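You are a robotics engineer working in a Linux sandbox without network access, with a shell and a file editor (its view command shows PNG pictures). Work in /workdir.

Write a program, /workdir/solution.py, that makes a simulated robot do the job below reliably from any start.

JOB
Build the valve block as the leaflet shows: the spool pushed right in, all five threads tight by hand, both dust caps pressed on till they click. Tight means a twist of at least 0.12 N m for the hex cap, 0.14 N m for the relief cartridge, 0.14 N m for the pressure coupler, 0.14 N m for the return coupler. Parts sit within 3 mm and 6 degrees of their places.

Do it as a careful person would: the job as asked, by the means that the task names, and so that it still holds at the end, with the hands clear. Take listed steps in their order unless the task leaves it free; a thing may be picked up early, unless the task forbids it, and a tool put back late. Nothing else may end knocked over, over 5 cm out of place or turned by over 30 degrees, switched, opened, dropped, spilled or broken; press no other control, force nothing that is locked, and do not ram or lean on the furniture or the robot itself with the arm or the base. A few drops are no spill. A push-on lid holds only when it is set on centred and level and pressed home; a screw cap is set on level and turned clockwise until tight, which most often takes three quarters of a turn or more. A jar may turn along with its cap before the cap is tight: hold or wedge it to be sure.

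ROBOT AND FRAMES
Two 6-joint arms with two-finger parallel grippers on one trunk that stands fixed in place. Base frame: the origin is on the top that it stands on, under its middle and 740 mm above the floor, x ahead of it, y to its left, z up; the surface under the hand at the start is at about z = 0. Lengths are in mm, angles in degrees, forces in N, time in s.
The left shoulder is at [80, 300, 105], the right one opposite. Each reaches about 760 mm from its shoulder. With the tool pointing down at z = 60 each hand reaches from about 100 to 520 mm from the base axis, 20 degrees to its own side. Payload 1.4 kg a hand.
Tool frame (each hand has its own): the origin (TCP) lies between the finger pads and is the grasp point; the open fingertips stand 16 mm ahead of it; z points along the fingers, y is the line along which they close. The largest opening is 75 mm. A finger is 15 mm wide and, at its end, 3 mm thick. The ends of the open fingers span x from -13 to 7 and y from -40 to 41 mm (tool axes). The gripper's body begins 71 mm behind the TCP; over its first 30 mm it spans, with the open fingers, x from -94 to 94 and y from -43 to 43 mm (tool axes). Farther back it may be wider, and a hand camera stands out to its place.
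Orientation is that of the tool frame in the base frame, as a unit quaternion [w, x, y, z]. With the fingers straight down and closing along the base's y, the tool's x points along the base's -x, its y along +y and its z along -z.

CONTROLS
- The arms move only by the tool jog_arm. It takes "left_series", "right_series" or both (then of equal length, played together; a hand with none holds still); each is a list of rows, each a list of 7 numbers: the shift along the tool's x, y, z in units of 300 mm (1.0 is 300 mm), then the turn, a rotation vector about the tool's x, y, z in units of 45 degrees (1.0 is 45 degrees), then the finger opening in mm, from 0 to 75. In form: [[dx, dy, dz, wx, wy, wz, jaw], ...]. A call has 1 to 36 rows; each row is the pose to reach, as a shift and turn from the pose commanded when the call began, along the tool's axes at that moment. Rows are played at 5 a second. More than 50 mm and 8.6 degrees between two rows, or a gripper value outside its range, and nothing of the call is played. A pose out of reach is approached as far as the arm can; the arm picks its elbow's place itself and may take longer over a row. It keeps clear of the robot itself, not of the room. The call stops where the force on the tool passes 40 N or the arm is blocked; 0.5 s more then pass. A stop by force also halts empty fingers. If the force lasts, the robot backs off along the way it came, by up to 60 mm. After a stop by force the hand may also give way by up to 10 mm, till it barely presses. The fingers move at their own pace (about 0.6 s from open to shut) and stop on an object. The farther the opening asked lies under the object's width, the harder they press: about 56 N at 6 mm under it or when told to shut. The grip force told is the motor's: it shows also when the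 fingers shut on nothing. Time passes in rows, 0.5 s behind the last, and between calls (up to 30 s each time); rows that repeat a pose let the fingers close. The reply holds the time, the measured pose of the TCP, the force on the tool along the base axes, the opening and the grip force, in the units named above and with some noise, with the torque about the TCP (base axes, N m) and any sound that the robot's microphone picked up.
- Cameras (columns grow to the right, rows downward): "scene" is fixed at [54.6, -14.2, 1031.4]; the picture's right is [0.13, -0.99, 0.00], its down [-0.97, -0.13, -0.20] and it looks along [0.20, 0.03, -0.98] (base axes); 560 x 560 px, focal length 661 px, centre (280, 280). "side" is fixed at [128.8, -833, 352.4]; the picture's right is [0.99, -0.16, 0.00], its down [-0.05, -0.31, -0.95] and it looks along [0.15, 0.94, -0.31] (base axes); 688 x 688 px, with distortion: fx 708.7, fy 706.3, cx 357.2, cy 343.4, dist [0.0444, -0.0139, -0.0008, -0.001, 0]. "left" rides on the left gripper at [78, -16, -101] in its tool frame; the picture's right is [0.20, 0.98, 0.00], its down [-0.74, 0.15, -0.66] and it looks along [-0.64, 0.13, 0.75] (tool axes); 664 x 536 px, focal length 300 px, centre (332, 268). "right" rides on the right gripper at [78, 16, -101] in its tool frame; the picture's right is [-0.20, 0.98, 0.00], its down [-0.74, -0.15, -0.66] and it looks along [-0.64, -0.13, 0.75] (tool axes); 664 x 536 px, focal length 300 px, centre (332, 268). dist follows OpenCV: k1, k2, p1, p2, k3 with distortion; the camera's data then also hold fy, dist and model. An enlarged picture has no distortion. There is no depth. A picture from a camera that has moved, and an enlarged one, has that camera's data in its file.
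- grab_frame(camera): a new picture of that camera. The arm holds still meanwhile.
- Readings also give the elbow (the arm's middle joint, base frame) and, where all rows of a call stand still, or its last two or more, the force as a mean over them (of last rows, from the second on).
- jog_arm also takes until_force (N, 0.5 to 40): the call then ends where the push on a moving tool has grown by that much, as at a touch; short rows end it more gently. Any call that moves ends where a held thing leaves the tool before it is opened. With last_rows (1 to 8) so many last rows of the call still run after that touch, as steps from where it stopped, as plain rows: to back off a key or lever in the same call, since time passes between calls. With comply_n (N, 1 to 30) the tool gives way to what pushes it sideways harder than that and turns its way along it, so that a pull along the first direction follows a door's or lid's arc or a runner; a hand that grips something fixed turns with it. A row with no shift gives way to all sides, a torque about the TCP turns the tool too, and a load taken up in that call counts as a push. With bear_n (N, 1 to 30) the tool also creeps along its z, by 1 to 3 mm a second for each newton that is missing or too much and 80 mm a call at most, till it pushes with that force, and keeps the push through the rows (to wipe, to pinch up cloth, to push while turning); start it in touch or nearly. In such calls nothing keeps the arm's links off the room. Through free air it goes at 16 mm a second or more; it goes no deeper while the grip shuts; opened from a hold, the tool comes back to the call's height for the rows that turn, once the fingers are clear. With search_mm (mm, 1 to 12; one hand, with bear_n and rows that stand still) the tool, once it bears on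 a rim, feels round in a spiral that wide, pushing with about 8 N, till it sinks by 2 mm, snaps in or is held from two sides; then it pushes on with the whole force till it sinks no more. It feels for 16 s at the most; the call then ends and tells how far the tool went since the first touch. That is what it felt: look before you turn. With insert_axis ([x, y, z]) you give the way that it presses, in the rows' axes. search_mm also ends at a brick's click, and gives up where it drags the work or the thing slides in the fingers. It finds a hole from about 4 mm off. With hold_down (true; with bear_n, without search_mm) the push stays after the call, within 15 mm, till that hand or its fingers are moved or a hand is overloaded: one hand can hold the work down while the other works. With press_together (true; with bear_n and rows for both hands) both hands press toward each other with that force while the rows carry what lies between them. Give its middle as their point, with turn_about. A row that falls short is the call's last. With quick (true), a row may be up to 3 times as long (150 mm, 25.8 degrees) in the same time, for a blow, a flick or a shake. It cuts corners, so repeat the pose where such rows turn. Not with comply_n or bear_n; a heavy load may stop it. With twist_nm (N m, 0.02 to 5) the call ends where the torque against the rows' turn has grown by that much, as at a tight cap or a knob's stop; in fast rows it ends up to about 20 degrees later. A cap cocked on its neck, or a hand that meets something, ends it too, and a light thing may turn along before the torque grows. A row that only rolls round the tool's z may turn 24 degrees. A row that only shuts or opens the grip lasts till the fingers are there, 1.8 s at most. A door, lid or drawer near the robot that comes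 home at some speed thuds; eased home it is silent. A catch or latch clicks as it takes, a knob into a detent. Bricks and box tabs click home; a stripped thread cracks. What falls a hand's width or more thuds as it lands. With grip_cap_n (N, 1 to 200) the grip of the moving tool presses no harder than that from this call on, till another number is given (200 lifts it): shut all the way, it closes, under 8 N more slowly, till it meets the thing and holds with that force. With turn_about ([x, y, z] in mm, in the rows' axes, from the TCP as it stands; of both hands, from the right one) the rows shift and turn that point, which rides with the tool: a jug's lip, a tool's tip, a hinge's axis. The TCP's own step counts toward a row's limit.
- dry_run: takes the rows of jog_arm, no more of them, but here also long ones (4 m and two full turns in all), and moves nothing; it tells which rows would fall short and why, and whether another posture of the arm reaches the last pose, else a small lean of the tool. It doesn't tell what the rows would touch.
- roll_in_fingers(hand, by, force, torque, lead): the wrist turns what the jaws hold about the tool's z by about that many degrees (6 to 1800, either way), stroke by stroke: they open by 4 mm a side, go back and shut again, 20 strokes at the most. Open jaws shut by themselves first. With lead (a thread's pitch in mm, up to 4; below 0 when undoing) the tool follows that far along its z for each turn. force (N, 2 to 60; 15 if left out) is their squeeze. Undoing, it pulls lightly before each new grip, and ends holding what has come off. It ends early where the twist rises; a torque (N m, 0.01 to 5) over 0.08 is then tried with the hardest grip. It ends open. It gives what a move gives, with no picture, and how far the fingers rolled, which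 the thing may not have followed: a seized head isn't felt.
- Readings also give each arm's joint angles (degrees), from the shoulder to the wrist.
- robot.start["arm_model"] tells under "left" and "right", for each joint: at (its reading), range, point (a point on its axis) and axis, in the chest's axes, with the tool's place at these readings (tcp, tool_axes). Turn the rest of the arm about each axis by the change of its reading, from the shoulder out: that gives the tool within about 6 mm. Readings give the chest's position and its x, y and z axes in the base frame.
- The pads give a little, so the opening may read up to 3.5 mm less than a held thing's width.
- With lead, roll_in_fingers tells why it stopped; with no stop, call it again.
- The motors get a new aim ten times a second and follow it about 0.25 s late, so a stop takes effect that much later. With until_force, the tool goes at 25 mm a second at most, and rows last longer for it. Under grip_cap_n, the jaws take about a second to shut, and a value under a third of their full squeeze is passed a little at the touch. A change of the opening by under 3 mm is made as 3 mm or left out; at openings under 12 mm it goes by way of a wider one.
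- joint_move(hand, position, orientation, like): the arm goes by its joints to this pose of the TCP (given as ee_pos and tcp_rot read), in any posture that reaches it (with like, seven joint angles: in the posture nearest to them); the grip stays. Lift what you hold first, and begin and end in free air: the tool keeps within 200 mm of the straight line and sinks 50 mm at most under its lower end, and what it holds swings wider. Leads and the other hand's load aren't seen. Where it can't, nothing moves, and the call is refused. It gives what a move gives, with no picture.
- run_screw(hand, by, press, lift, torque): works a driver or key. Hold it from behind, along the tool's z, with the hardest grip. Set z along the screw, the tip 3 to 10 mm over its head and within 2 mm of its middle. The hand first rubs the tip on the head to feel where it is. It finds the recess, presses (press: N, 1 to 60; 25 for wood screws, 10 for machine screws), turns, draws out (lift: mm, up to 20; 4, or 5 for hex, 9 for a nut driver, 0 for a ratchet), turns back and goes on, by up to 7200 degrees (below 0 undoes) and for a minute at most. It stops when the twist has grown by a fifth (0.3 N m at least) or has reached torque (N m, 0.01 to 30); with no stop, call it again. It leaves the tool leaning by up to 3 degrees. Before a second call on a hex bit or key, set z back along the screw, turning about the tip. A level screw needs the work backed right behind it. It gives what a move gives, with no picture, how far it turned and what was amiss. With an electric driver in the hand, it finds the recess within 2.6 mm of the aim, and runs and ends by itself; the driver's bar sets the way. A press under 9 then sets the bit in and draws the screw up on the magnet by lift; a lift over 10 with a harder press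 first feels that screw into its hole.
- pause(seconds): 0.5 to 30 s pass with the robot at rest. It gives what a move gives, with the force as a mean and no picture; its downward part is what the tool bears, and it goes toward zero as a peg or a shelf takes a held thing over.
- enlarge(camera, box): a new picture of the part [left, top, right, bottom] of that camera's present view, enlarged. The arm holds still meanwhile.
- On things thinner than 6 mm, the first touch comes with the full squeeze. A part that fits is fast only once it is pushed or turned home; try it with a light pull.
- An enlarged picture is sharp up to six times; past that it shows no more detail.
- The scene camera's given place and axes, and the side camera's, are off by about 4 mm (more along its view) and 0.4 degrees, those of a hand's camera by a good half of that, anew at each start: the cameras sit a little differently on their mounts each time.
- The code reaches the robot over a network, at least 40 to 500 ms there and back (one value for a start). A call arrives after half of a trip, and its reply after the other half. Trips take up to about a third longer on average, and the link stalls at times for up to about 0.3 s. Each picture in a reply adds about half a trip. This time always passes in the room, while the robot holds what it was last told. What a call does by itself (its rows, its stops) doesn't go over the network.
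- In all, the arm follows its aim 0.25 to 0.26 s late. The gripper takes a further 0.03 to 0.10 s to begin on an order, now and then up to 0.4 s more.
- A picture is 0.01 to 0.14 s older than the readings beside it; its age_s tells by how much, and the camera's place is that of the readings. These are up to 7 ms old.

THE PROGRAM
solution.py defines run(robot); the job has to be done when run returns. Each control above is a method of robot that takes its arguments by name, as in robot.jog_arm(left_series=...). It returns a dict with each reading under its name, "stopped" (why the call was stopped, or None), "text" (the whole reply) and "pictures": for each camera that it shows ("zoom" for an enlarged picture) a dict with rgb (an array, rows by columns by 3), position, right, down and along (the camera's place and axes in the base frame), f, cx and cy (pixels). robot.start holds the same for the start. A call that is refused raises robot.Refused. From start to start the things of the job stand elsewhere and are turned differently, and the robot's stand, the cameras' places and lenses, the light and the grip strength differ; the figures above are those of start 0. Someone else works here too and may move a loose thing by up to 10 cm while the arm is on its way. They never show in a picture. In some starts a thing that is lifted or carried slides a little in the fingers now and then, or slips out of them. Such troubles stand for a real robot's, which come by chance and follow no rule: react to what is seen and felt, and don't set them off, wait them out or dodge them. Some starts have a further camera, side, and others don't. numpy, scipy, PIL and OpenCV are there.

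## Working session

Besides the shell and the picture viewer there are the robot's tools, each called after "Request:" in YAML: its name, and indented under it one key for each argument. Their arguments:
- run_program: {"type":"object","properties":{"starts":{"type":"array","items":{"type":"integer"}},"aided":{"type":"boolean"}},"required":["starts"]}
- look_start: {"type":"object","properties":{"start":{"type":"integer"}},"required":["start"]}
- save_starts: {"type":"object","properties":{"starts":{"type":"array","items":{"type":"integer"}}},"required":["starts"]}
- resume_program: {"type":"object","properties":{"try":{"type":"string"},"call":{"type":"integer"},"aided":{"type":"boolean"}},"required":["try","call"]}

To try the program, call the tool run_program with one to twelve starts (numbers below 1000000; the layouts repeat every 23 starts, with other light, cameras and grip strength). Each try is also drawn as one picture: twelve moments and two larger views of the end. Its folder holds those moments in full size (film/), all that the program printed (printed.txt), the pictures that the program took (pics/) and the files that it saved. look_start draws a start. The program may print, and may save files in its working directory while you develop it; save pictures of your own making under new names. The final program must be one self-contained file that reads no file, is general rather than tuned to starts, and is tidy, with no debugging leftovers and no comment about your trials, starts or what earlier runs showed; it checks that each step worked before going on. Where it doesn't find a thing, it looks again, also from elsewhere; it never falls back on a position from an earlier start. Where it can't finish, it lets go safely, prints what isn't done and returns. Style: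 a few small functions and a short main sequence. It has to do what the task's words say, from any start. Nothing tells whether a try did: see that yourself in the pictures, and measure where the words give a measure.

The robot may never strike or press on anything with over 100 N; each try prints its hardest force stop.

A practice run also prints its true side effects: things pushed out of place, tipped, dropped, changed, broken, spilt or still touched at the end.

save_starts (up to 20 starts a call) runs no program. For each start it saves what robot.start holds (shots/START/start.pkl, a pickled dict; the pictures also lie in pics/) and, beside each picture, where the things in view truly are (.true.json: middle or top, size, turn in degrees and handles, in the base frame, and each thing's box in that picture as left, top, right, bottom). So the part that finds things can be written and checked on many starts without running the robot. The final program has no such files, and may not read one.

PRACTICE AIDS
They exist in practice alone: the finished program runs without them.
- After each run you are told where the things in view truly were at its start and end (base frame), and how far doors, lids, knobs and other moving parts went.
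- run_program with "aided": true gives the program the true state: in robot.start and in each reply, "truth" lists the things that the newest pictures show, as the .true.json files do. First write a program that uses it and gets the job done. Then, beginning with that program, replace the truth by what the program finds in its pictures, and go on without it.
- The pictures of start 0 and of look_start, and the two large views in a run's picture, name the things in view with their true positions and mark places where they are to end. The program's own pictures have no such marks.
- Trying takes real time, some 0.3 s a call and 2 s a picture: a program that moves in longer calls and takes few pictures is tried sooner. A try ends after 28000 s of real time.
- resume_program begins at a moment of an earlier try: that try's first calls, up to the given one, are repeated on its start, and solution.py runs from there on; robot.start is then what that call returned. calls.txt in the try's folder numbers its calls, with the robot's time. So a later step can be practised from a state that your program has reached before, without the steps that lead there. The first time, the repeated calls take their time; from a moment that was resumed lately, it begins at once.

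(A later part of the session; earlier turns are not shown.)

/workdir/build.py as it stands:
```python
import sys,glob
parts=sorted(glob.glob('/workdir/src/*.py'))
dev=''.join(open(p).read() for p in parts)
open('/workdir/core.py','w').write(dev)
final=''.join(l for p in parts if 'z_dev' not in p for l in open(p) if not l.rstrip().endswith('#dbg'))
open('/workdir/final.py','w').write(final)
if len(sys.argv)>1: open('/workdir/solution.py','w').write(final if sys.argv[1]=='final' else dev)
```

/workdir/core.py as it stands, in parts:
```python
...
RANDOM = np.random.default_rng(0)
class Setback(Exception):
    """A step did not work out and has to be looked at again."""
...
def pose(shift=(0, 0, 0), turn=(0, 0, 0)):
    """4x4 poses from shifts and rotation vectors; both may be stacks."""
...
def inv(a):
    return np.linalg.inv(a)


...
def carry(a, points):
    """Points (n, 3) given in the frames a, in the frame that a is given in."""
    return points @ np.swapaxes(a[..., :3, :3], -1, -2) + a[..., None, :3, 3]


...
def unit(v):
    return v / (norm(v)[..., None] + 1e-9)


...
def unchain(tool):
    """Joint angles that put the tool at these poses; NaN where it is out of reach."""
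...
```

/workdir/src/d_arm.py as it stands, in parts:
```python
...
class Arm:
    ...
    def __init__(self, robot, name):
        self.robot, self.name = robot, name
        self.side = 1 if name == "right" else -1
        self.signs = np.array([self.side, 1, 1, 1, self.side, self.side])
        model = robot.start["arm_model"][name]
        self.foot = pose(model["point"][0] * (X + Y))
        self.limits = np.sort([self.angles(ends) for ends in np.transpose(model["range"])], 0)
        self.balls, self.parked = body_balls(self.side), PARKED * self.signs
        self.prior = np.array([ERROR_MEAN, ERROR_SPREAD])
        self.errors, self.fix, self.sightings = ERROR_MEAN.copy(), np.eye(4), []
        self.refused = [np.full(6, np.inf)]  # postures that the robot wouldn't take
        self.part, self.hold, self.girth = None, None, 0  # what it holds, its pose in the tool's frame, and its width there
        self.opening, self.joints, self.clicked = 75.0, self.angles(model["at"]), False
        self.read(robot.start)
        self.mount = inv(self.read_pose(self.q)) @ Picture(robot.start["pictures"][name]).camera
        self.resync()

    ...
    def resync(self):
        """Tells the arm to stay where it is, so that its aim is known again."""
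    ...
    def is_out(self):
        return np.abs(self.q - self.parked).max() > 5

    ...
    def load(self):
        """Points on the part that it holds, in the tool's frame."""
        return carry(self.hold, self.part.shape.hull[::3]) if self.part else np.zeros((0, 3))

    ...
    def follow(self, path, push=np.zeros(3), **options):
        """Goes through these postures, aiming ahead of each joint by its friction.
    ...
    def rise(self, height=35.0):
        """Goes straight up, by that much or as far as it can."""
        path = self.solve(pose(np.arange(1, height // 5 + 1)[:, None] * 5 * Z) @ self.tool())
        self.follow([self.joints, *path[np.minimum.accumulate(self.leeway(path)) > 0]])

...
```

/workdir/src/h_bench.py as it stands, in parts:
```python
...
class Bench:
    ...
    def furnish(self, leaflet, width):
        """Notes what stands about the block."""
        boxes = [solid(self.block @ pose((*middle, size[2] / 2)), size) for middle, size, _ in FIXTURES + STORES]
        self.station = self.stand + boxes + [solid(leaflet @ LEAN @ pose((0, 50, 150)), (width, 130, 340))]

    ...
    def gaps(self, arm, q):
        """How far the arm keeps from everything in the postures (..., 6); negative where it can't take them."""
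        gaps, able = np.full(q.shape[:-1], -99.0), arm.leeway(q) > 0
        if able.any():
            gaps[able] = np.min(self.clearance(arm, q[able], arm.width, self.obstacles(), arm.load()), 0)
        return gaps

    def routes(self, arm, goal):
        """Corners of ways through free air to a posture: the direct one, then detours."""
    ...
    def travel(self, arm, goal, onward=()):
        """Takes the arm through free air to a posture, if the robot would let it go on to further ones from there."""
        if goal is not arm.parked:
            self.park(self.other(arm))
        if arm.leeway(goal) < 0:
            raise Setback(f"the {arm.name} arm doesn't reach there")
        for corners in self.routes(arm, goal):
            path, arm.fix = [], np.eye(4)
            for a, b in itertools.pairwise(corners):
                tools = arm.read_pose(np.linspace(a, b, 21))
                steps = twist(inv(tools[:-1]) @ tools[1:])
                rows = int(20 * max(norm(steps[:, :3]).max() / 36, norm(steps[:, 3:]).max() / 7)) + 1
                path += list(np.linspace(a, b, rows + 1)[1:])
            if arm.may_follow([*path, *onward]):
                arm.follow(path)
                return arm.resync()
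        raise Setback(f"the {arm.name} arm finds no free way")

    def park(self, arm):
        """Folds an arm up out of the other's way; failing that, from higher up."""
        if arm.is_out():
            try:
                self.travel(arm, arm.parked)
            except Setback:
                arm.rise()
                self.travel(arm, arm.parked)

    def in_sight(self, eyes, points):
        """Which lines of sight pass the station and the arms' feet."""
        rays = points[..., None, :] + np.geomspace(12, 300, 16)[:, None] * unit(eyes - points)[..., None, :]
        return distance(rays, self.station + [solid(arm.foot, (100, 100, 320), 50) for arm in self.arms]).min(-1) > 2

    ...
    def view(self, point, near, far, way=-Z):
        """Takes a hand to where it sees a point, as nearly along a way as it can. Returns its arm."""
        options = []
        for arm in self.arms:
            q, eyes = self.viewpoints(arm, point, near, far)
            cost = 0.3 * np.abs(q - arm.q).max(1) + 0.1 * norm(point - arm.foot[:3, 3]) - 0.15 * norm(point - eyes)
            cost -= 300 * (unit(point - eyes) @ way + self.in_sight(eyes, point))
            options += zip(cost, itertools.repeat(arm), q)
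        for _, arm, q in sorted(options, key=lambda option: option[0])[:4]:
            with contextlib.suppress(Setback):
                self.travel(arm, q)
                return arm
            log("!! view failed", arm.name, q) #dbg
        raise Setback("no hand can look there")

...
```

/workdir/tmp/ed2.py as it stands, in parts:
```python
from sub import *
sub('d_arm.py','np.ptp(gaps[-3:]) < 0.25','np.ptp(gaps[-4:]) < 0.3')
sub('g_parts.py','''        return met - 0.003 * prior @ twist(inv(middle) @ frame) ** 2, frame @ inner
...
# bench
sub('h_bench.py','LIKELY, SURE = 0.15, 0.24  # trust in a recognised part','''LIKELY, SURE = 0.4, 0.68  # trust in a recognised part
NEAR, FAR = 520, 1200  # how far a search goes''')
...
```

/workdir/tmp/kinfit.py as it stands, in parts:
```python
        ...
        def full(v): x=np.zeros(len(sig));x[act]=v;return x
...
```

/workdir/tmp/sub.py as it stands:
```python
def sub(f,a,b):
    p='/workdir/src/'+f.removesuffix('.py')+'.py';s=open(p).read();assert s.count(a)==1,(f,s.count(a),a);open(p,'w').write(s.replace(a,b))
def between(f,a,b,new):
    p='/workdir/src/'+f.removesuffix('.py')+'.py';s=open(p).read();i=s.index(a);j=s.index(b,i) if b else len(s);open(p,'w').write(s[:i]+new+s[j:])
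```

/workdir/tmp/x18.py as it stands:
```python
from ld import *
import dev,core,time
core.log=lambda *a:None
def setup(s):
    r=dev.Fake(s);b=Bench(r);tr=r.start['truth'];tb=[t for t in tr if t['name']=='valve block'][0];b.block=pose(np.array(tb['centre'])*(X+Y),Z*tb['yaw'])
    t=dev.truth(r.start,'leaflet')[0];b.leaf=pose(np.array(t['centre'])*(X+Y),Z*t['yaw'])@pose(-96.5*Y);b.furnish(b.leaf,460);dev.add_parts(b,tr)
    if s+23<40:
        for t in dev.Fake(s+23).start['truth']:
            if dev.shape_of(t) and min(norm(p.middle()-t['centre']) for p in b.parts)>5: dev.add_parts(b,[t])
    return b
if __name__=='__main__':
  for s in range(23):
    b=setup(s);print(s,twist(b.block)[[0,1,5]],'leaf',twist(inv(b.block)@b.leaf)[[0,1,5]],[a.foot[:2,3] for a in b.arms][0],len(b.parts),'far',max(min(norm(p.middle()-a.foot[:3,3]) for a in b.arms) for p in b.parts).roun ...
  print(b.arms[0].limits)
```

View /workdir/runs/033_start246/film.png

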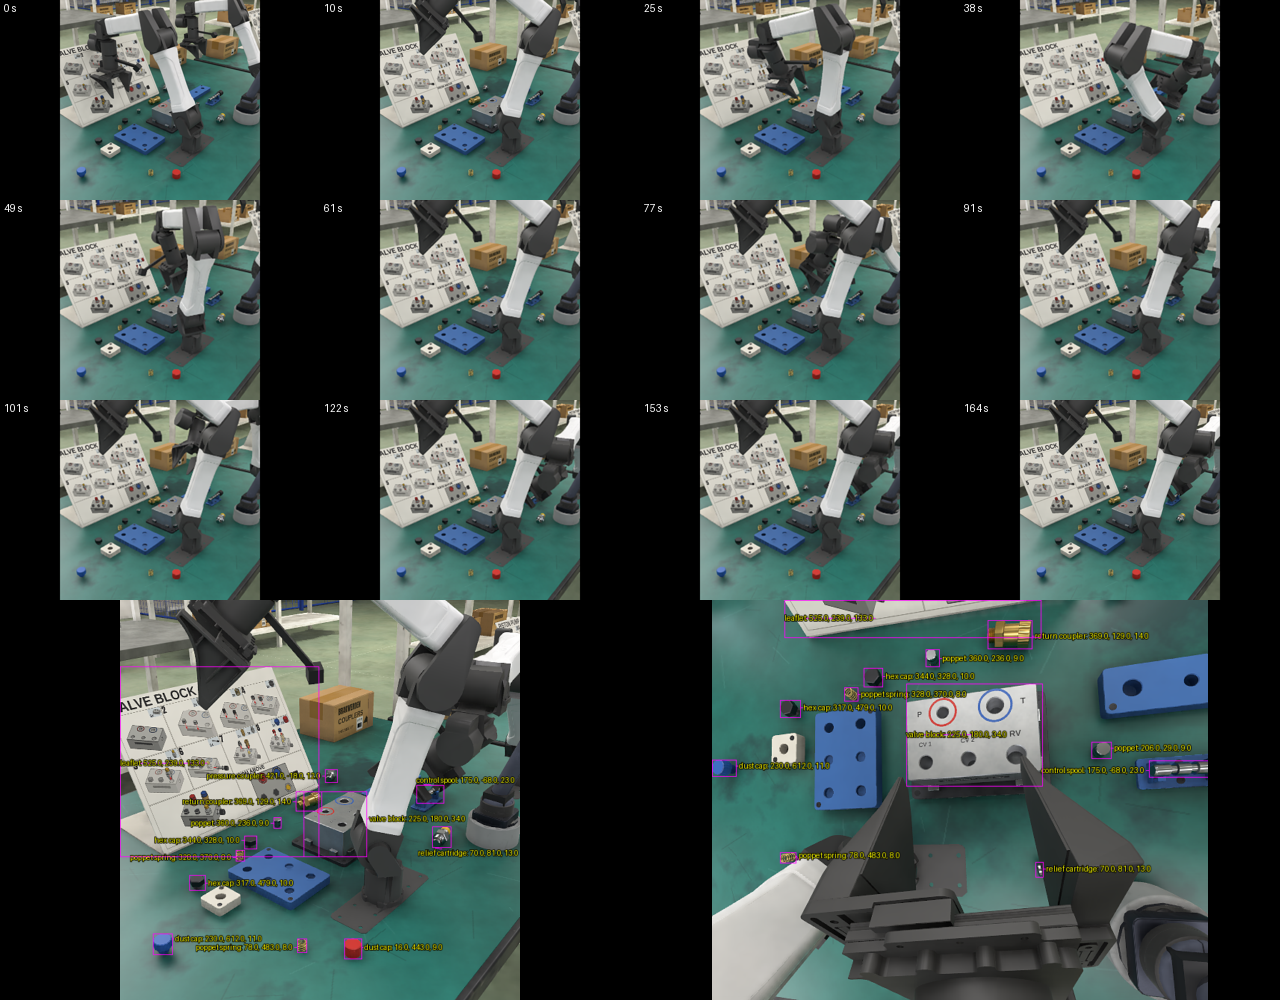

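```bash
cd /workdir/tmp; python3 - <<'EOF'
from sub import sub
sub('d_arm.py','''        self.refused = [np.full(6, np.inf)]  # postures that the robot wouldn't take
''','''        self.refused = [np.full(6, np.inf)]  # postures that the robot wouldn't take
        self.trail = []  # the corners of its ways so far
''')
sub('h_bench.py','''                arm.follow(path)
                return arm.resync()
''','''                arm.trail += list(corners[:-1])
                arm.follow(path)
                return arm.resync()
''')
sub('h_bench.py','''        """Folds an arm up out of the other's way; failing that, from higher up."""
        if arm.is_out():
            try:
                self.travel(arm, arm.parked)
            except Setback:
                arm.rise()
                self.travel(arm, arm.parked)
''','''        """Folds an arm up out of the other's way; failing that, from back along its trail, or from higher up."""
        back = [functools.partial(self.travel, arm, corner) for corner in arm.trail[:-5:-1]]
        for retreat in [tuple, *back[:2], arm.rise, *back[2:]]:
            with contextlib.suppress(Setback):
                if arm.is_out():
                    retreat()
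                    self.travel(arm, arm.parked)
                return
        raise Setback(f"the {arm.name} arm can't be folded up")
''')
EOF
cd ..; python3 build.py; cd tmp; cat ../runs/033_start246/pics/105_zoom.json | head -c 700; cat > y8.py <<'EOF'
from x18 import *
import json
np.set_printoptions(precision=1,suppress=True,linewidth=200)
b=setup(16);b.parts=[];b.furnish(b.block@pose(140*Y),720);L,R=b.arms
def q_of(n):
    d=json.load(open(f'../runs/033_start246/pics/{n}_zoom.json'));c=np.eye(4);c[:3,:3]=np.array([d['right'],d['down'],d['along']]).T;c[:3,3]=d['position']
    return unchain(inv(R.foot)@c@inv(R.mount))
L.q=L.joints=L.parked.copy();R.width=75
q1,q0=q_of(105),q_of(100);print(q0,q1,b.gaps(R,np.array([q0,q1])))
for a,g,t in ((q1,R.parked,'to park'),(q0,q1,'in'),(q1,q0,'back'),(q0,R.parked,'prev park')):
    R.joints=a
    for k in range(3):
        t0=time.time();r=list(b.routes(R,g));print(t,len(r),[x[1] for x in r[:1]],round(time.time()-t0))
EOF
timeout 150 python3 y8.py
```

```text
{"position": [124.9, 130.2, 246.3], "right": [-0.1167, -0.9294, -0.3502], "down": [-0.9931, 0.1125, 0.0322], "along": [0.0095, 0.3516, -0.9362], "f": 544.6, "cx": 335.6, "cy": 486.2, "age_s": 0.075}[  62.6   40.2   44.9   82.   -34.5 -108.4] [ 99.1  41.   65.7  66.7  43.  -80.9] [60.1 20.6]
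to park 0 [] 6
to park 1 [array([ 84.1, -23.8, 124.7,  77.2,  -7.5,  26. ])] 6
to park 1 [array([  90.9,   -6.7,  116.8,   54.6,   36.4, -106.8])] 5
in 3 [array([ 95.8,  25.9,  84.1,  71.4,  38.8, -85.5])] 4
in 1 [array([ 89.2,  13.8, 101.1,  65.6,  24. , -94.8])] 3
in 1 [array([ 89.4, -30.4, 139.5,  52.8,  27.8, -97.7])] 3
back 0 [] 3
back 0 [] 3
back 2 [array([ 91.2,  11.4,  98. ,  69.8,  55.1, -59.8])] 3
prev park 4 [array([ 14.2,   6.2,  59.3,  81.9, -20.2, -41.4])] 0
prev park 4 [array([ 24.6,  13.1,  56.7,  76.9, -18.7, -39.6])] 1
prev park 4 [array([ 38.9,  21.9,  51.9,  86.5, -13.8, -63. ])] 1
```

```bash
cd /workdir/tmp; python3 - <<'EOF'
from sub import sub,between
between('h_bench.py','''        """Folds an arm up out of''','''    def in_sight(self, eyes''','''        """Folds an arm up out of the other's way; failing that, from higher up, or from back along its trail."""
        back = (corner for corner in arm.trail[::-1] if self.gaps(arm, corner[None])[0] > 18)
        for attempt in range(6):
            with contextlib.suppress(Setback):
                if not arm.is_out():
                    return
                if attempt in (2, 5):
                    arm.rise()
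                elif attempt:
                    self.travel(arm, next(back, arm.parked))
                return self.travel(arm, arm.parked)
        raise Setback(f"the {arm.name} arm can't be folded up")

''')
sub('h_bench.py','from higher up, or from back along its trail.','from back along its trail, or from higher up.')
sub('h_bench.py','''        for _, arm, q in sorted(options, key=lambda option: option[0])[:4]:
            with contextlib.suppress(Setback):
''','''        for attempt, (_, arm, q) in enumerate(sorted(options, key=lambda option: option[0])[:6]):
            with contextlib.suppress(Setback):
                if attempt == 4:
                    self.park(arm)
''')
EOF
cd ..; python3 build.py; cd tmp; cat > y9.py <<'EOF'
from x18 import *
import json
np.set_printoptions(precision=1,suppress=True,linewidth=200)
core.RANDOM=np.random.default_rng(int(sys.argv[1]))
b=setup(16);b.parts=[];b.furnish(b.block@pose(140*Y),720);L,R=b.arms
q0,q1=np.array([[62.6,40.2,44.9,82,-34.5,-108.4],[99.1,41,65.7,66.7,43,-80.9]])
for a in b.arms:
    a.q=a.joints=a.parked.copy();a.may_follow=lambda p:True;a.resync=lambda:None
    def follow(path,a=a):
        a.q=a.joints=np.array(path[-1])+core.RANDOM.normal(0,.15,6);print('   ',a.name,'->',a.q,'min gap',b.gaps(a,np.array(path)).min().round())
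    a.follow=follow
routes=b.routes
for k in range(3):
    try:
        b.routes=routes;b.travel(R,q0);b.travel(R,q1)
    except Setback as e: print('in:',e);continue
    n=[0]
    def r(arm,goal):
        n[0]+=1
        return iter(()) if n[0]==1 else routes(arm,goal)
    b.routes=r;t0=time.time();b.park(R);print('parked',not R.is_out(),n,round(time.time()-t0))
b.routes=routes
for x in (-1,1):
    point, way = carry(b.block, np.array([[60 * x, 110, 70], [x, 3, -2.5]]));print(b.view(point, 200, 420, unit(way - b.block[:3, 3])).name)
EOF
(timeout 100 python3 y9.py 1 > a.txt 2>&1 & timeout 100 python3 y9.py 2 > b.txt 2>&1; wait); cat a.txt b.txt
```

```text
    right -> [  62.5   40.2   44.7   82.   -34.5 -108.4] min gap 28.0
in: the right arm finds no free way
    right -> [  62.7   40.1   44.8   81.9  -34.3 -108.3] min gap 60.0
in: the right arm finds no free way
    right -> [  62.4   40.4   45.    81.8  -34.5 -108.3] min gap 60.0
in: the right arm finds no free way
    right -> [-45.2 -15.   68.1  82.    0.1   0.1] min gap 28.0
    left -> [-17.2 -40.6 110.3  75.6  -4.5 -16.4] min gap 67.0
left
    left -> [  6.4 -48.2 119.8  73.6  30.8 -53.3] min gap 73.0
left
    right -> [  62.7   40.1   44.9   82.   -34.4 -108.4] min gap 28.0
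in: the right arm finds no free way
    right -> [  62.7   40.1   45.    81.8  -34.5 -108.5] min gap 60.0
    right -> [ 99.2  41.   65.8  66.9  42.9 -80.9] min gap 18.0
    right -> [ 79.4 -12.5 146.8  38.3  47.3 -86.4] min gap 19.0
    right -> [-44.6 -15.   68.   82.2   0.1   0.2] min gap 38.0
parked True [3] 0
    right -> [  62.7   40.1   44.8   82.   -34.4 -108.5] min gap 25.0
    right -> [ 99.1  40.8  65.8  66.8  43.2 -81. ] min gap 18.0
    right -> [ 88.  -23.4 111.8  74.9  35.9 -48.3] min gap 19.0
    right -> [-45.2 -14.9  67.9  82.2   0.1   0. ] min gap 89.0
parked True [3] 0
    left -> [-19.3 -37.5 113.   71.8  -9.3 -41.9] min gap 101.0
left
    left -> [-30.8 -30.  105.6  71.    0.5 -36. ] min gap 117.0
left
```

```bash
cd /workdir; python3 build.py final; grep -nE '#dbg|log\(|snap\(|truth' solution.py | grep -v "np.log"; python3 -c "import solution;print('ok')"; cp solution.py tmp/final_1455.py; md5sum solution.py; diff tmp/final_1325.py solution.py
```

```text
ok
2d53ecf80a217a1c8da20bea2997616d  solution.py
291a292
>         self.trail = []  # the corners of its ways so far
999a1001
>                 arm.trail += list(corners[:-1])
1005,1011c1007,1018
<         """Folds an arm up out of the other's way; failing that, from higher up."""
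<         if arm.is_out():
<             try:
<                 self.travel(arm, arm.parked)
<             except Setback:
<                 arm.rise()
<                 self.travel(arm, arm.parked)
---
>         """Folds an arm up out of the other's way; failing that, from back along its trail, or from higher up."""
>         back = (corner for corner in arm.trail[::-1] if self.gaps(arm, corner[None])[0] > 18)
>         for attempt in range(6):
>             with contextlib.suppress(Setback):
>                 if not arm.is_out():
>                     return
>                 if attempt in (2, 5):
>                     arm.rise()
>                 elif attempt:
>                     self.travel(arm, next(back, arm.parked))
>                 return self.travel(arm, arm.parked)
>         raise Setback(f"the {arm.name} arm can't be folded up")
1038c1045
<         for _, arm, q in sorted(options, key=lambda option: option[0])[:4]:
---
>         for attempt, (_, arm, q) in enumerate(sorted(options, key=lambda option: option[0])[:6]):
1039a1047,1048
>                 if attempt == 4:
>                     self.park(arm)
```

Request:
run_program:
  starts: [246,248,249,250,251,252,253,254,255,256,257]

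```text
start 246: the program ran to its end; ended at 2366 s after 1297 calls; force stops 0; side effects: none; picture: runs/034_start246/film.png
truly, at the start (base frame, mm): poppet middle [360.0, 236.0, 9.0], turned 105.0 degrees; poppet spring middle [328.0, 370.0, 8.0], turned -51.0 degrees; poppet middle [206.0, 29.0, 9.0], turned 54.0 degrees; poppet spring middle [78.0, 483.0, 8.0], turned 166.0 degrees; control spool middle [175.0, -68.0, 23.0], turned 180.0 degrees; hex cap middle [344.0, 328.0, 10.0], turned -44.0 degrees; hex cap middle [317.0, 479.0, 10.0], turned 98.0 degrees; relief cartridge middle [70.0, 81.0, 13.0], turned 9.0 degrees; pressure coupler middle [421.0, -18.0, 12.0], turned -154.0 degrees; return coupler middle [369.0, 129.0, 14.0], turned -11.0 degrees; dust cap middle [16.0, 443.0, 9.0], turned 172.0 degrees; dust cap middle [230.0, 612.0, 11.0], turned -88.0 degrees; leaflet middle [525.0, 239.0, 133.0], turned -94.0 degrees; valve block middle [225.0, 180.0, 34.0], turned -90.0 degrees; carton middle [645.0, -330.0, 55.0], turned -89.0 degrees; seal box middle [653.0, 595.0, 30.0], turned -100.0 degrees
truly, at the end (base frame, mm): poppet middle [197.0, 233.0, 27.0], turned 166.0 degrees; poppet spring middle [196.0, 232.0, 44.0], turned -77.0 degrees; poppet middle [196.0, 182.0, 27.0], turned 80.0 degrees; poppet spring middle [196.0, 183.0, 44.0], turned 16.0 degrees; control spool middle [225.0, 122.0, 38.0], turned 180.0 degrees; hex cap middle [197.0, 232.0, 62.0], turned -140.0 degrees; hex cap middle [197.0, 182.0, 62.0], turned 20.0 degrees; relief cartridge middle [197.0, 130.0, 69.0], turned 115.0 degrees; pressure coupler middle [254.0, 210.0, 72.0], turned -140.0 degrees; return coupler middle [254.0, 150.0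, 77.0], turned -131.0 degrees; dust cap middle [254.0, 210.0, 88.0], turned 6.0 degrees; dust cap middle [254.0, 150.0, 105.0], turned -113.0 degrees; valve block middle [225.0, 180.0, 34.0], turned -90.0 degrees

start 248: the program ran to its end; ended at 2506 s after 1422 calls; force stops 0; side effects: none; picture: runs/034_start248/film.png
truly, at the start (base frame, mm): poppet middle [303.0, -36.0, 9.0], turned -109.0 degrees; poppet spring middle [201.0, -108.0, 8.0], turned 87.0 degrees; poppet middle [149.0, -338.0, 9.0], turned 81.0 degrees; poppet spring middle [175.0, -225.0, 8.0], turned 158.0 degrees; control spool middle [225.0, -418.0, 23.0], turned 180.0 degrees; hex cap middle [415.0, 97.0, 10.0], turned 8.0 degrees; hex cap middle [405.0, -3.0, 10.0], turned -132.0 degrees; relief cartridge middle [133.0, -93.0, 13.0], turned -9.0 degrees; pressure coupler middle [528.0, -466.0, 12.0], turned 45.0 degrees; return coupler middle [400.0, -195.0, 14.0], turned 76.0 degrees; dust cap middle [68.0, 119.0, 9.0], turned 75.0 degrees; dust cap middle [318.0, 237.0, 11.0], turned 137.0 degrees; valve block middle [275.0, -170.0, 34.0], turned -90.0 degrees; leaflet middle [578.0, -162.0, 133.0], turned -84.0 degrees; seal box middle [695.0, 380.0, 30.0], turned -94.0 degrees; seal box middle [703.0, 245.0, 30.0], turned -100.0 degrees
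truly, at the end (base frame, mm): poppet spring middle [247.0, -118.0, 44.0], turned 35.0 degrees; poppet middle [248.0, -118.0, 27.0], turned -72.0 degrees; poppet spring middle [246.0, -168.0, 44.0], turned -66.0 degrees; control spool middle [275.0, -228.0, 38.0], turned 180.0 degrees; hex cap middle [247.0, -168.0, 62.0], turned -9.0 degrees; hex cap middle [247.0, -118.0, 62.0], turned -120.0 degrees; relief cartridge middle [247.0, -220.0, 69.0], turned 71.0 degrees; pressure coupler middle [304.0, -140.0, 72.0], turned -39.0 degrees; return coupler middle [304.0, -200.0, 77.0], turned 159.0 degrees; dust cap middle [304.0, -140.0, 88.0], turned 5.0 degrees; dust cap middle [304.0, -200.0, 105.0], turned 85.0 degrees
spring at CV1: the spring isn't where it was
relief cartridge at RV: the right arm was stopped: it fell short

start 249: the program ran to its end; ended at 2551 s after 1395 calls; force stops 0; side effects: none; picture: runs/034_start249/film.png
truly, at the start (base frame, mm): poppet middle [128.0, 229.0, 9.0], turned 127.0 degrees; poppet spring middle [301.0, 217.0, 8.0], turned -17.0 degrees; poppet middle [135.0, 112.0, 9.0], turned 61.0 degrees; poppet spring middle [191.0, 198.0, 8.0], turned 44.0 degrees; control spool middle [175.0, -168.0, 23.0], turned 180.0 degrees; hex cap middle [379.0, 372.0, 10.0], turned 24.0 degrees; hex cap middle [385.0, 303.0, 10.0], turned -140.0 degrees; relief cartridge middle [119.0, 18.0, 13.0], turned 91.0 degrees; pressure coupler middle [221.0, -165.0, 12.0], turned 130.0 degrees; return coupler middle [62.0, -132.0, 14.0], turned -8.0 degrees; dust cap middle [-12.0, 292.0, 9.0], turned 86.0 degrees; dust cap middle [143.0, 466.0, 11.0], turned 23.0 degrees; leaflet middle [478.0, 38.0, 133.0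], turned -105.0 degrees; valve block middle [225.0, 80.0, 34.0], turned -90.0 degrees; carton middle [645.0, -430.0, 55.0], turned -89.0 degrees; seal box middle [653.0, 495.0, 30.0], turned -100.0 degrees
truly, at the end (base frame, mm): poppet middle [197.0, 83.0, 27.0], turned 158.0 degrees; poppet spring middle [197.0, 83.0, 44.0], turned 73.0 degrees; poppet middle [197.0, 133.0, 27.0], turned 127.0 degrees; poppet spring middle [197.0, 133.0, 44.0], turned -20.0 degrees; control spool middle [225.0, 22.0, 38.0], turned 180.0 degrees; hex cap middle [197.0, 132.0, 62.0], turned -50.0 degrees; hex cap middle [197.0, 82.0, 62.0], turned -50.0 degrees; relief cartridge middle [197.0, 30.0, 69.0], turned 89.0 degrees; pressure coupler middle [254.0, 110.0, 72.0], turned -20.0 degrees; return coupler middle [254.0, 50.0, 77.0], turned 30.0 degrees; dust cap middle [254.0, 110.0, 88.0], turned -59.0 degrees; dust cap middle [254.0, 50.0, 105.0], turned -111.0 degrees
hex cap at CV1: the hex cap isn't where it was
hex cap at CV2: the left arm was stopped: stopped in row 8 (left hand): the held thing left the tool; the commanded pose is now the measured one
hex cap at CV2: the left arm was stopped: stopped in row 8 (left hand): the held thing left the tool; the commanded pose is now the measured one
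relief cartridge at RV: the right arm finds no free way
pressure coupler at P: the right arm was stopped: stopped in row 6 (right hand): the held thing left the tool; the commanded pose is now the measured one

start 250: the program ran to its end; ended at 2460 s after 1434 calls; force stops 0; side effects: none; picture: runs/034_start250/film.png
truly, at the start (base frame, mm): poppet middle [166.0, 503.0, 9.0], turned 133.0 degrees; poppet spring middle [192.0, 157.0, 7.0], turned -100.0 degrees; poppet middle [237.0, 248.0, 7.0], turned 2.0 degrees; poppet spring middle [390.0, 118.0, 8.0], turned -150.0 degrees; control spool middle [225.0, -118.0, 23.0], turned 180.0 degrees; hex cap middle [404.0, 279.0, 10.0], turned -102.0 degrees; hex cap middle [421.0, 200.0, 10.0], turned 156.0 degrees; relief cartridge middle [394.0, 25.0, 13.0], turned 64.0 degrees; pressure coupler middle [268.0, -89.0, 12.0], turned -95.0 degrees; return coupler middle [65.0, -105.0, 14.0], turned 51.0 degrees; dust cap middle [142.0, 292.0, 9.0], turned -18.0 degrees; valve block middle [275.0, 130.0, 34.0], turned -90.0 degrees; leaflet middle [583.0, 158.0, 133.0], turned -86.0 degrees; carton middle [695.0, -380.0, 55.0], turned -89.0 degrees; seal box middle [703.0, 545.0, 30.0], turned -100.0 degrees
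truly, at the end (base frame, mm): poppet spring middle [247.0, 132.0, 44.0], turned -168.0 degrees; poppet middle [247.0, 132.0, 27.0], turned 17.0 degrees; poppet spring middle [248.0, 182.0, 44.0], turned -160.0 degrees; control spool middle [275.0, 72.0, 38.0], turned 180.0 degrees; hex cap middle [247.0, 132.0, 62.0], turned 140.0 degrees; hex cap middle [247.0, 182.0, 62.0], turned -150.0 degrees; relief cartridge middle [247.0, 80.0, 69.0], turned 111.0 degrees; pressure coupler middle [304.0, 160.0, 72.0], turned -140.0 degrees; return coupler middle [304.0, 100.0, 77.0], turned -150.0 degrees; dust cap middle [304.0, 160.0, 88.0], turned -151.0 degrees; dust cap middle [304.0, 100.0, 105.0], turned 147.0 degrees
relief cartridge at RV: the relief cartridge isn't where it was

start 251: the program ran to its end; ended at 2611 s after 1781 calls; force stops 0; side effects: none; picture: runs/034_start251/film.png
truly, at the start (base frame, mm): poppet middle [318.0, 135.0, 9.0], turned 96.0 degrees; poppet spring middle [279.0, 255.0, 8.0], turned -109.0 degrees; poppet middle [235.0, 98.0, 9.0], turned -171.0 degrees; poppet spring middle [300.0, -106.0, 10.0], turned 149.0 degrees; control spool middle [175.0, -268.0, 23.0], turned 180.0 degrees; hex cap middle [390.0, 225.0, 10.0], turned -2.0 degrees; hex cap middle [336.0, 60.0, 10.0], turned 58.0 degrees; relief cartridge middle [177.0, 90.0, 13.0], turned 132.0 degrees; pressure coupler middle [347.0, -9.0, 12.0], turned 98.0 degrees; return coupler middle [57.0, -136.0, 14.0], turned 44.0 degrees; dust cap middle [41.0, 178.0, 9.0], turned -59.0 degrees; dust cap middle [132.0, 351.0, 11.0], turned 157.0 degrees; leaflet middle [530.0, -76.0, 133.0], turned -96.0 degrees; seal box middle [653.0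, 395.0, 30.0], turned -100.0 degrees; valve block middle [225.0, -20.0, 34.0], turned -90.0 degrees; carton middle [645.0, -530.0, 55.0], turned -89.0 degrees
truly, at the end (base frame, mm): poppet middle [346.0, -14.0, 34.0], turned 49.0 degrees; poppet spring middle [350.0, -16.0, 50.0], turned -147.0 degrees; poppet middle [319.0, -56.0, 34.0], turned 42.0 degrees; poppet spring middle [323.0, -58.0, 50.0], turned 149.0 degrees; control spool middle [288.0, -159.0, 38.0], turned 145.0 degrees; hex cap middle [325.0, -59.0, 68.0], turned -92.0 degrees; hex cap middle [352.0, -17.0, 68.0], turned 158.0 degrees; relief cartridge middle [298.0, -104.0, 75.0], turned 178.0 degrees; pressure coupler middle [390.0, -68.0, 72.0], turned 173.0 degrees; return coupler middle [57.0, -136.0, 14.0], turned 44.0 degrees; dust cap middle [41.0, 178.0, 9.0], turned -59.0 degrees; dust cap middle [132.0, 351.0, 11.0], turned 157.0 degrees
hex cap at CV1: the left arm was stopped: stopped in row 7 (left hand): the held thing left the tool; the commanded pose is now the measured one
hex cap at CV2: the left arm was stopped: stopped in row 8 (left hand): the held thing left the tool; the commanded pose is now the measured one
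pressure coupler at P: the pressure coupler at P doesn't go in
Giving up: no pressure coupler is to be found. Not done: pressure coupler at P, return coupler at T, red dust cap at P, blue dust cap at T.

start 252: the program ran to its end; ended at 2174 s after 1211 calls; force stops 0; side effects: none; picture: runs/034_start252/film.png
truly, at the start (base frame, mm): poppet middle [148.0, 430.0, 9.0], turned -47.0 degrees; poppet spring middle [189.0, 388.0, 8.0], turned -43.0 degrees; poppet middle [276.0, 350.0, 9.0], turned 17.0 degrees; poppet spring middle [141.0, 119.0, 8.0], turned 69.0 degrees; control spool middle [225.0, -168.0, 23.0], turned 180.0 degrees; hex cap middle [387.0, 379.0, 10.0], turned -103.0 degrees; hex cap middle [405.0, 130.0, 10.0], turned -176.0 degrees; relief cartridge middle [155.0, -160.0, 13.0], turned -169.0 degrees; pressure coupler middle [278.0, -153.0, 12.0], turned 150.0 degrees; return coupler middle [395.0, -45.0, 14.0], turned 82.0 degrees; dust cap middle [141.0, 281.0, 9.0], turned 80.0 degrees; dust cap middle [146.0, 353.0, 11.0], turned 54.0 degrees; leaflet middle [590.0, 127.0, 133.0], turned -89.0 degrees; valve block middle [275.0, 80.0, 34.0], turned -90.0 degrees; carton middle [695.0, -430.0, 55.0], turned -89.0 degrees; seal box middle [703.0, 495.0, 30.0], turned -100.0 degrees
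truly, at the end (base frame, mm): poppet middle [247.0, 132.0, 27.0], turned -162.0 degrees; poppet spring middle [247.0, 132.0, 44.0], turned -138.0 degrees; poppet middle [247.0, 83.0, 27.0], turned -105.0 degrees; poppet spring middle [247.0, 81.0, 44.0], turned 103.0 degrees; control spool middle [275.0, 22.0, 38.0], turned 180.0 degrees; hex cap middle [247.0, 82.0, 62.0], turned 133.0 degrees; hex cap middle [247.0, 132.0, 62.0], turned -175.0 degrees; relief cartridge middle [247.0, 30.0, 69.0], turned 100.0 degrees; pressure coupler middle [304.0, 110.0, 72.0], turned -7.0 degrees; return coupler middle [304.0, 50.0, 77.0], turned -142.0 degrees; dust cap middle [304.0, 110.0, 88.0], turned -104.0 degrees; dust cap middle [304.0, 50.0, 105.0], turned -169.0 degrees

start 253: the program ran to its end; ended at 2414 s after 1387 calls; force stops 0; side effects: none; picture: runs/034_start253/film.png
truly, at the start (base frame, mm): poppet middle [389.0, 129.0, 9.0], turned -5.0 degrees; poppet spring middle [403.0, 54.0, 8.0], turned 37.0 degrees; poppet middle [198.0, -43.0, 9.0], turned -176.0 degrees; poppet spring middle [195.0, 34.0, 7.0], turned 87.0 degrees; control spool middle [225.0, -218.0, 23.0], turned 180.0 degrees; hex cap middle [325.0, 252.0, 18.0], turned -90.0 degrees; hex cap middle [380.0, 198.0, 10.0], turned 44.0 degrees; relief cartridge middle [140.0, 18.0, 13.0], turned 26.0 degrees; pressure coupler middle [280.0, -345.0, 12.0], turned 114.0 degrees; return coupler middle [409.0, -194.0, 14.0], turned -2.0 degrees; dust cap middle [174.0, 306.0, 9.0], turned 26.0 degrees; dust cap middle [222.0, 357.0, 11.0], turned 74.0 degrees; valve block middle [275.0, 30.0, 34.0], turned -90.0 degrees; leaflet middle [597.0, 7.0, 133.0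], turned -72.0 degrees; seal box middle [703.0, 445.0, 30.0], turned -100.0 degrees; carton middle [695.0, -480.0, 55.0], turned -89.0 degrees
truly, at the end (base frame, mm): poppet middle [247.0, 82.0, 27.0], turned 45.0 degrees; poppet spring middle [247.0, 82.0, 44.0], turned 53.0 degrees; poppet middle [247.0, 32.0, 27.0], turned -180.0 degrees; poppet spring middle [247.0, 33.0, 44.0], turned -23.0 degrees; control spool middle [275.0, -28.0, 38.0], turned 180.0 degrees; hex cap middle [247.0, 32.0, 62.0], turned -118.0 degrees; hex cap middle [247.0, 82.0, 62.0], turned 70.0 degrees; relief cartridge middle [247.0, -20.0, 69.0], turned 79.0 degrees; pressure coupler middle [304.0, 60.0, 72.0], turned 161.0 degrees; return coupler middle [304.0, 0.0, 77.0], turned -150.0 degrees; dust cap middle [304.0, 60.0, 88.0], turned 75.0 degrees; dust cap middle [304.0, 0.0, 105.0], turned -14.0 degrees
pressure coupler at P: the right arm was stopped: stopped in row 9 (right hand): the held thing left the tool; the commanded pose is now the measured one
pressure coupler at P: the left arm was stopped: stopped in row 7 (left hand): the held thing left the tool; the commanded pose is now the measured one

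start 254: the program ran to its end; ended at 2059 s after 1187 calls; force stops 0; side effects: none; picture: runs/034_start254/film.png
truly, at the start (base frame, mm): poppet middle [139.0, -38.0, 9.0], turned 157.0 degrees; poppet spring middle [406.0, 174.0, 8.0], turned -120.0 degrees; poppet middle [138.0, -124.0, 9.0], turned -49.0 degrees; poppet spring middle [181.0, 1.0, 8.0], turned -114.0 degrees; control spool middle [225.0, -218.0, 23.0], turned 180.0 degrees; hex cap middle [394.0, 304.0, 10.0], turned 140.0 degrees; hex cap middle [383.0, 58.0, 10.0], turned -27.0 degrees; relief cartridge middle [376.0, -343.0, 13.0], turned 173.0 degrees; pressure coupler middle [379.0, -12.0, 12.0], turned 165.0 degrees; return coupler middle [394.0, -116.0, 14.0], turned -156.0 degrees; dust cap middle [147.0, 377.0, 9.0], turned -38.0 degrees; dust cap middle [398.0, 238.0, 11.0], turned -40.0 degrees; valve block middle [275.0, 30.0, 34.0], turned -90.0 degrees; leaflet middle [577.0, -21.0, 133.0], turned -98.0 degrees; seal box middle [703.0, 445.0, 30.0], turned -100.0 degrees; carton middle [695.0, -480.0, 55.0], turned -89.0 degrees
truly, at the end (base frame, mm): poppet middle [247.0, 32.0, 27.0], turned -177.0 degrees; poppet spring middle [247.0, 82.0, 44.0], turned -104.0 degrees; poppet middle [247.0, 82.0, 27.0], turned -104.0 degrees; poppet spring middle [248.0, 32.0, 44.0], turned -64.0 degrees; control spool middle [275.0, -28.0, 38.0], turned 180.0 degrees; hex cap middle [247.0, 32.0, 62.0], turned -20.0 degrees; hex cap middle [247.0, 82.0, 62.0], turned 10.0 degrees; relief cartridge middle [247.0, -20.0, 69.0], turned -140.0 degrees; pressure coupler middle [304.0, 60.0, 72.0], turned -21.0 degrees; return coupler middle [304.0, 0.0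, 77.0], turned -160.0 degrees; dust cap middle [304.0, 60.0, 88.0], turned 95.0 degrees; dust cap middle [304.0, 0.0, 105.0], turned -82.0 degrees
pressure coupler at P: the pressure coupler isn't where it was

start 255: the program ran to its end; ended at 2305 s after 1251 calls; force stops 0; side effects: none; picture: runs/034_start255/film.png
truly, at the start (base frame, mm): poppet middle [354.0, 42.0, 9.0], turned 59.0 degrees; poppet spring middle [145.0, 125.0, 8.0], turned -104.0 degrees; poppet middle [356.0, 180.0, 9.0], turned 18.0 degrees; poppet spring middle [269.0, 384.0, 8.0], turned -65.0 degrees; control spool middle [225.0, -168.0, 23.0], turned 180.0 degrees; hex cap middle [371.0, 333.0, 10.0], turned -58.0 degrees; hex cap middle [429.0, 205.0, 10.0], turned -96.0 degrees; relief cartridge middle [285.0, -74.0, 15.0], turned 160.0 degrees; pressure coupler middle [392.0, 130.0, 12.0], turned 176.0 degrees; return coupler middle [152.0, -77.0, 14.0], turned -20.0 degrees; dust cap middle [137.0, 390.0, 9.0], turned -121.0 degrees; dust cap middle [435.0, 329.0, 11.0], turned 118.0 degrees; leaflet middle [571.0, 115.0, 133.0], turned -91.0 degrees; valve block middle [275.0, 80.0, 34.0], turned -90.0 degrees; carton middle [695.0, -430.0, 55.0], turned -89.0 degrees; seal box middle [703.0, 495.0, 30.0], turned -100.0 degrees
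truly, at the end (base frame, mm): poppet spring middle [247.0, 83.0, 44.0], turned -166.0 degrees; poppet middle [247.0, 82.0, 27.0], turned 21.0 degrees; control spool middle [275.0, 22.0, 38.0], turned 180.0 degrees; hex cap middle [247.0, 82.0, 62.0], turned -110.0 degrees; hex cap middle [247.0, 132.0, 62.0], turned -40.0 degrees; relief cartridge middle [247.0, 30.0, 69.0], turned 75.0 degrees; pressure coupler middle [304.0, 110.0, 72.0], turned -11.0 degrees; return coupler middle [304.0, 50.0, 77.0], turned -151.0 degrees; dust cap middle [304.0, 110.0, 88.0], turned -136.0 degrees; dust cap middle [304.0, 50.0, 105.0], turned 18.0 degrees
poppet at CV1: the poppet isn't where it was

start 256: the program ran to its end; ended at 2393 s after 1307 calls; force stops 0; side effects: none; picture: runs/034_start256/film.png
truly, at the start (base frame, mm): poppet middle [157.0, 141.0, 9.0], turned 149.0 degrees; poppet spring middle [378.0, 108.0, 8.0], turned 127.0 degrees; poppet middle [222.0, -75.0, 9.0], turned 118.0 degrees; poppet spring middle [277.0, -73.0, 7.0], turned 169.0 degrees; control spool middle [225.0, -218.0, 23.0], turned 180.0 degrees; hex cap middle [376.0, 282.0, 10.0], turned 86.0 degrees; hex cap middle [375.0, 152.0, 10.0], turned -173.0 degrees; relief cartridge middle [127.0, 1.0, 13.0], turned -80.0 degrees; pressure coupler middle [276.0, -212.0, 12.0], turned -24.0 degrees; return coupler middle [412.0, -93.0, 14.0], turned 21.0 degrees; dust cap middle [204.0, 335.0, 9.0], turned 66.0 degrees; dust cap middle [145.0, 280.0, 11.0], turned -72.0 degrees; leaflet middle [590.0, 79.0, 133.0], turned -87.0 degrees; valve block middle [275.0, 30.0, 34.0], turned -90.0 degrees; seal box middle [703.0, 445.0, 30.0], turned -100.0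 degrees; carton middle [695.0, -480.0, 55.0], turned -89.0 degrees
truly, at the end (base frame, mm): poppet middle [247.0, 83.0, 27.0], turned 174.0 degrees; poppet spring middle [248.0, 83.0, 44.0], turned 114.0 degrees; poppet middle [247.0, 33.0, 27.0], turned 154.0 degrees; poppet spring middle [248.0, 32.0, 44.0], turned 98.0 degrees; control spool middle [275.0, -28.0, 38.0], turned 180.0 degrees; hex cap middle [247.0, 82.0, 62.0], turned 9.0 degrees; hex cap middle [247.0, 32.0, 62.0], turned 96.0 degrees; relief cartridge middle [247.0, -20.0, 69.0], turned 102.0 degrees; pressure coupler middle [304.0, 60.0, 72.0], turned -139.0 degrees; return coupler middle [304.0, 0.0, 77.0], turned -151.0 degrees; dust cap middle [304.0, 60.0, 88.0], turned -40.0 degrees; dust cap middle [304.0, 0.0, 105.0], turned 91.0 degrees

start 257: the program ran to its end; ended at 2174 s after 1271 calls; force stops 0; side effects: none; picture: runs/034_start257/film.png
truly, at the start (base frame, mm): poppet middle [109.0, 18.0, 9.0], turned 98.0 degrees; poppet spring middle [318.0, 344.0, 8.0], turned -175.0 degrees; poppet middle [348.0, 196.0, 9.0], turned -160.0 degrees; poppet spring middle [320.0, 247.0, 8.0], turned 33.0 degrees; control spool middle [175.0, -168.0, 23.0], turned 180.0 degrees; hex cap middle [403.0, 277.0, 10.0], turned 36.0 degrees; hex cap middle [222.0, 203.0, 11.0], turned -140.0 degrees; relief cartridge middle [341.0, -49.0, 13.0], turned -173.0 degrees; pressure coupler middle [348.0, 60.0, 12.0], turned 144.0 degrees; return coupler middle [181.0, -68.0, 14.0], turned 41.0 degrees; dust cap middle [164.0, 406.0, 9.0], turned -114.0 degrees; dust cap middle [208.0, 477.0, 11.0], turned 46.0 degrees; leaflet middle [494.0, 29.0, 133.0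], turned -89.0 degrees; carton middle [645.0, -430.0, 55.0], turned -89.0 degrees; valve block middle [225.0, 80.0, 34.0], turned -90.0 degrees; seal box middle [653.0, 495.0, 30.0], turned -100.0 degrees
truly, at the end (base frame, mm): poppet middle [198.0, 132.0, 27.0], turned 118.0 degrees; poppet spring middle [198.0, 82.0, 44.0], turned 167.0 degrees; poppet middle [197.0, 83.0, 27.0], turned -92.0 degrees; poppet spring middle [197.0, 133.0, 44.0], turned -110.0 degrees; control spool middle [225.0, 22.0, 38.0], turned 180.0 degrees; hex cap middle [197.0, 132.0, 62.0], turned 0.0 degrees; hex cap middle [197.0, 82.0, 62.0], turned -163.0 degrees; relief cartridge middle [197.0, 30.0, 69.0], turned -39.0 degrees; pressure coupler middle [254.0, 110.0, 72.0], turned -20.0 degrees; return coupler middle [254.0, 50.0, 77.0], turned -151.0 degrees; dust cap middle [254.0, 110.0, 88.0], turned 131.0 degrees; dust cap middle [254.0, 50.0, 105.0], turned -58.0 degrees
hex cap at CV2: the left arm can't go that way
```

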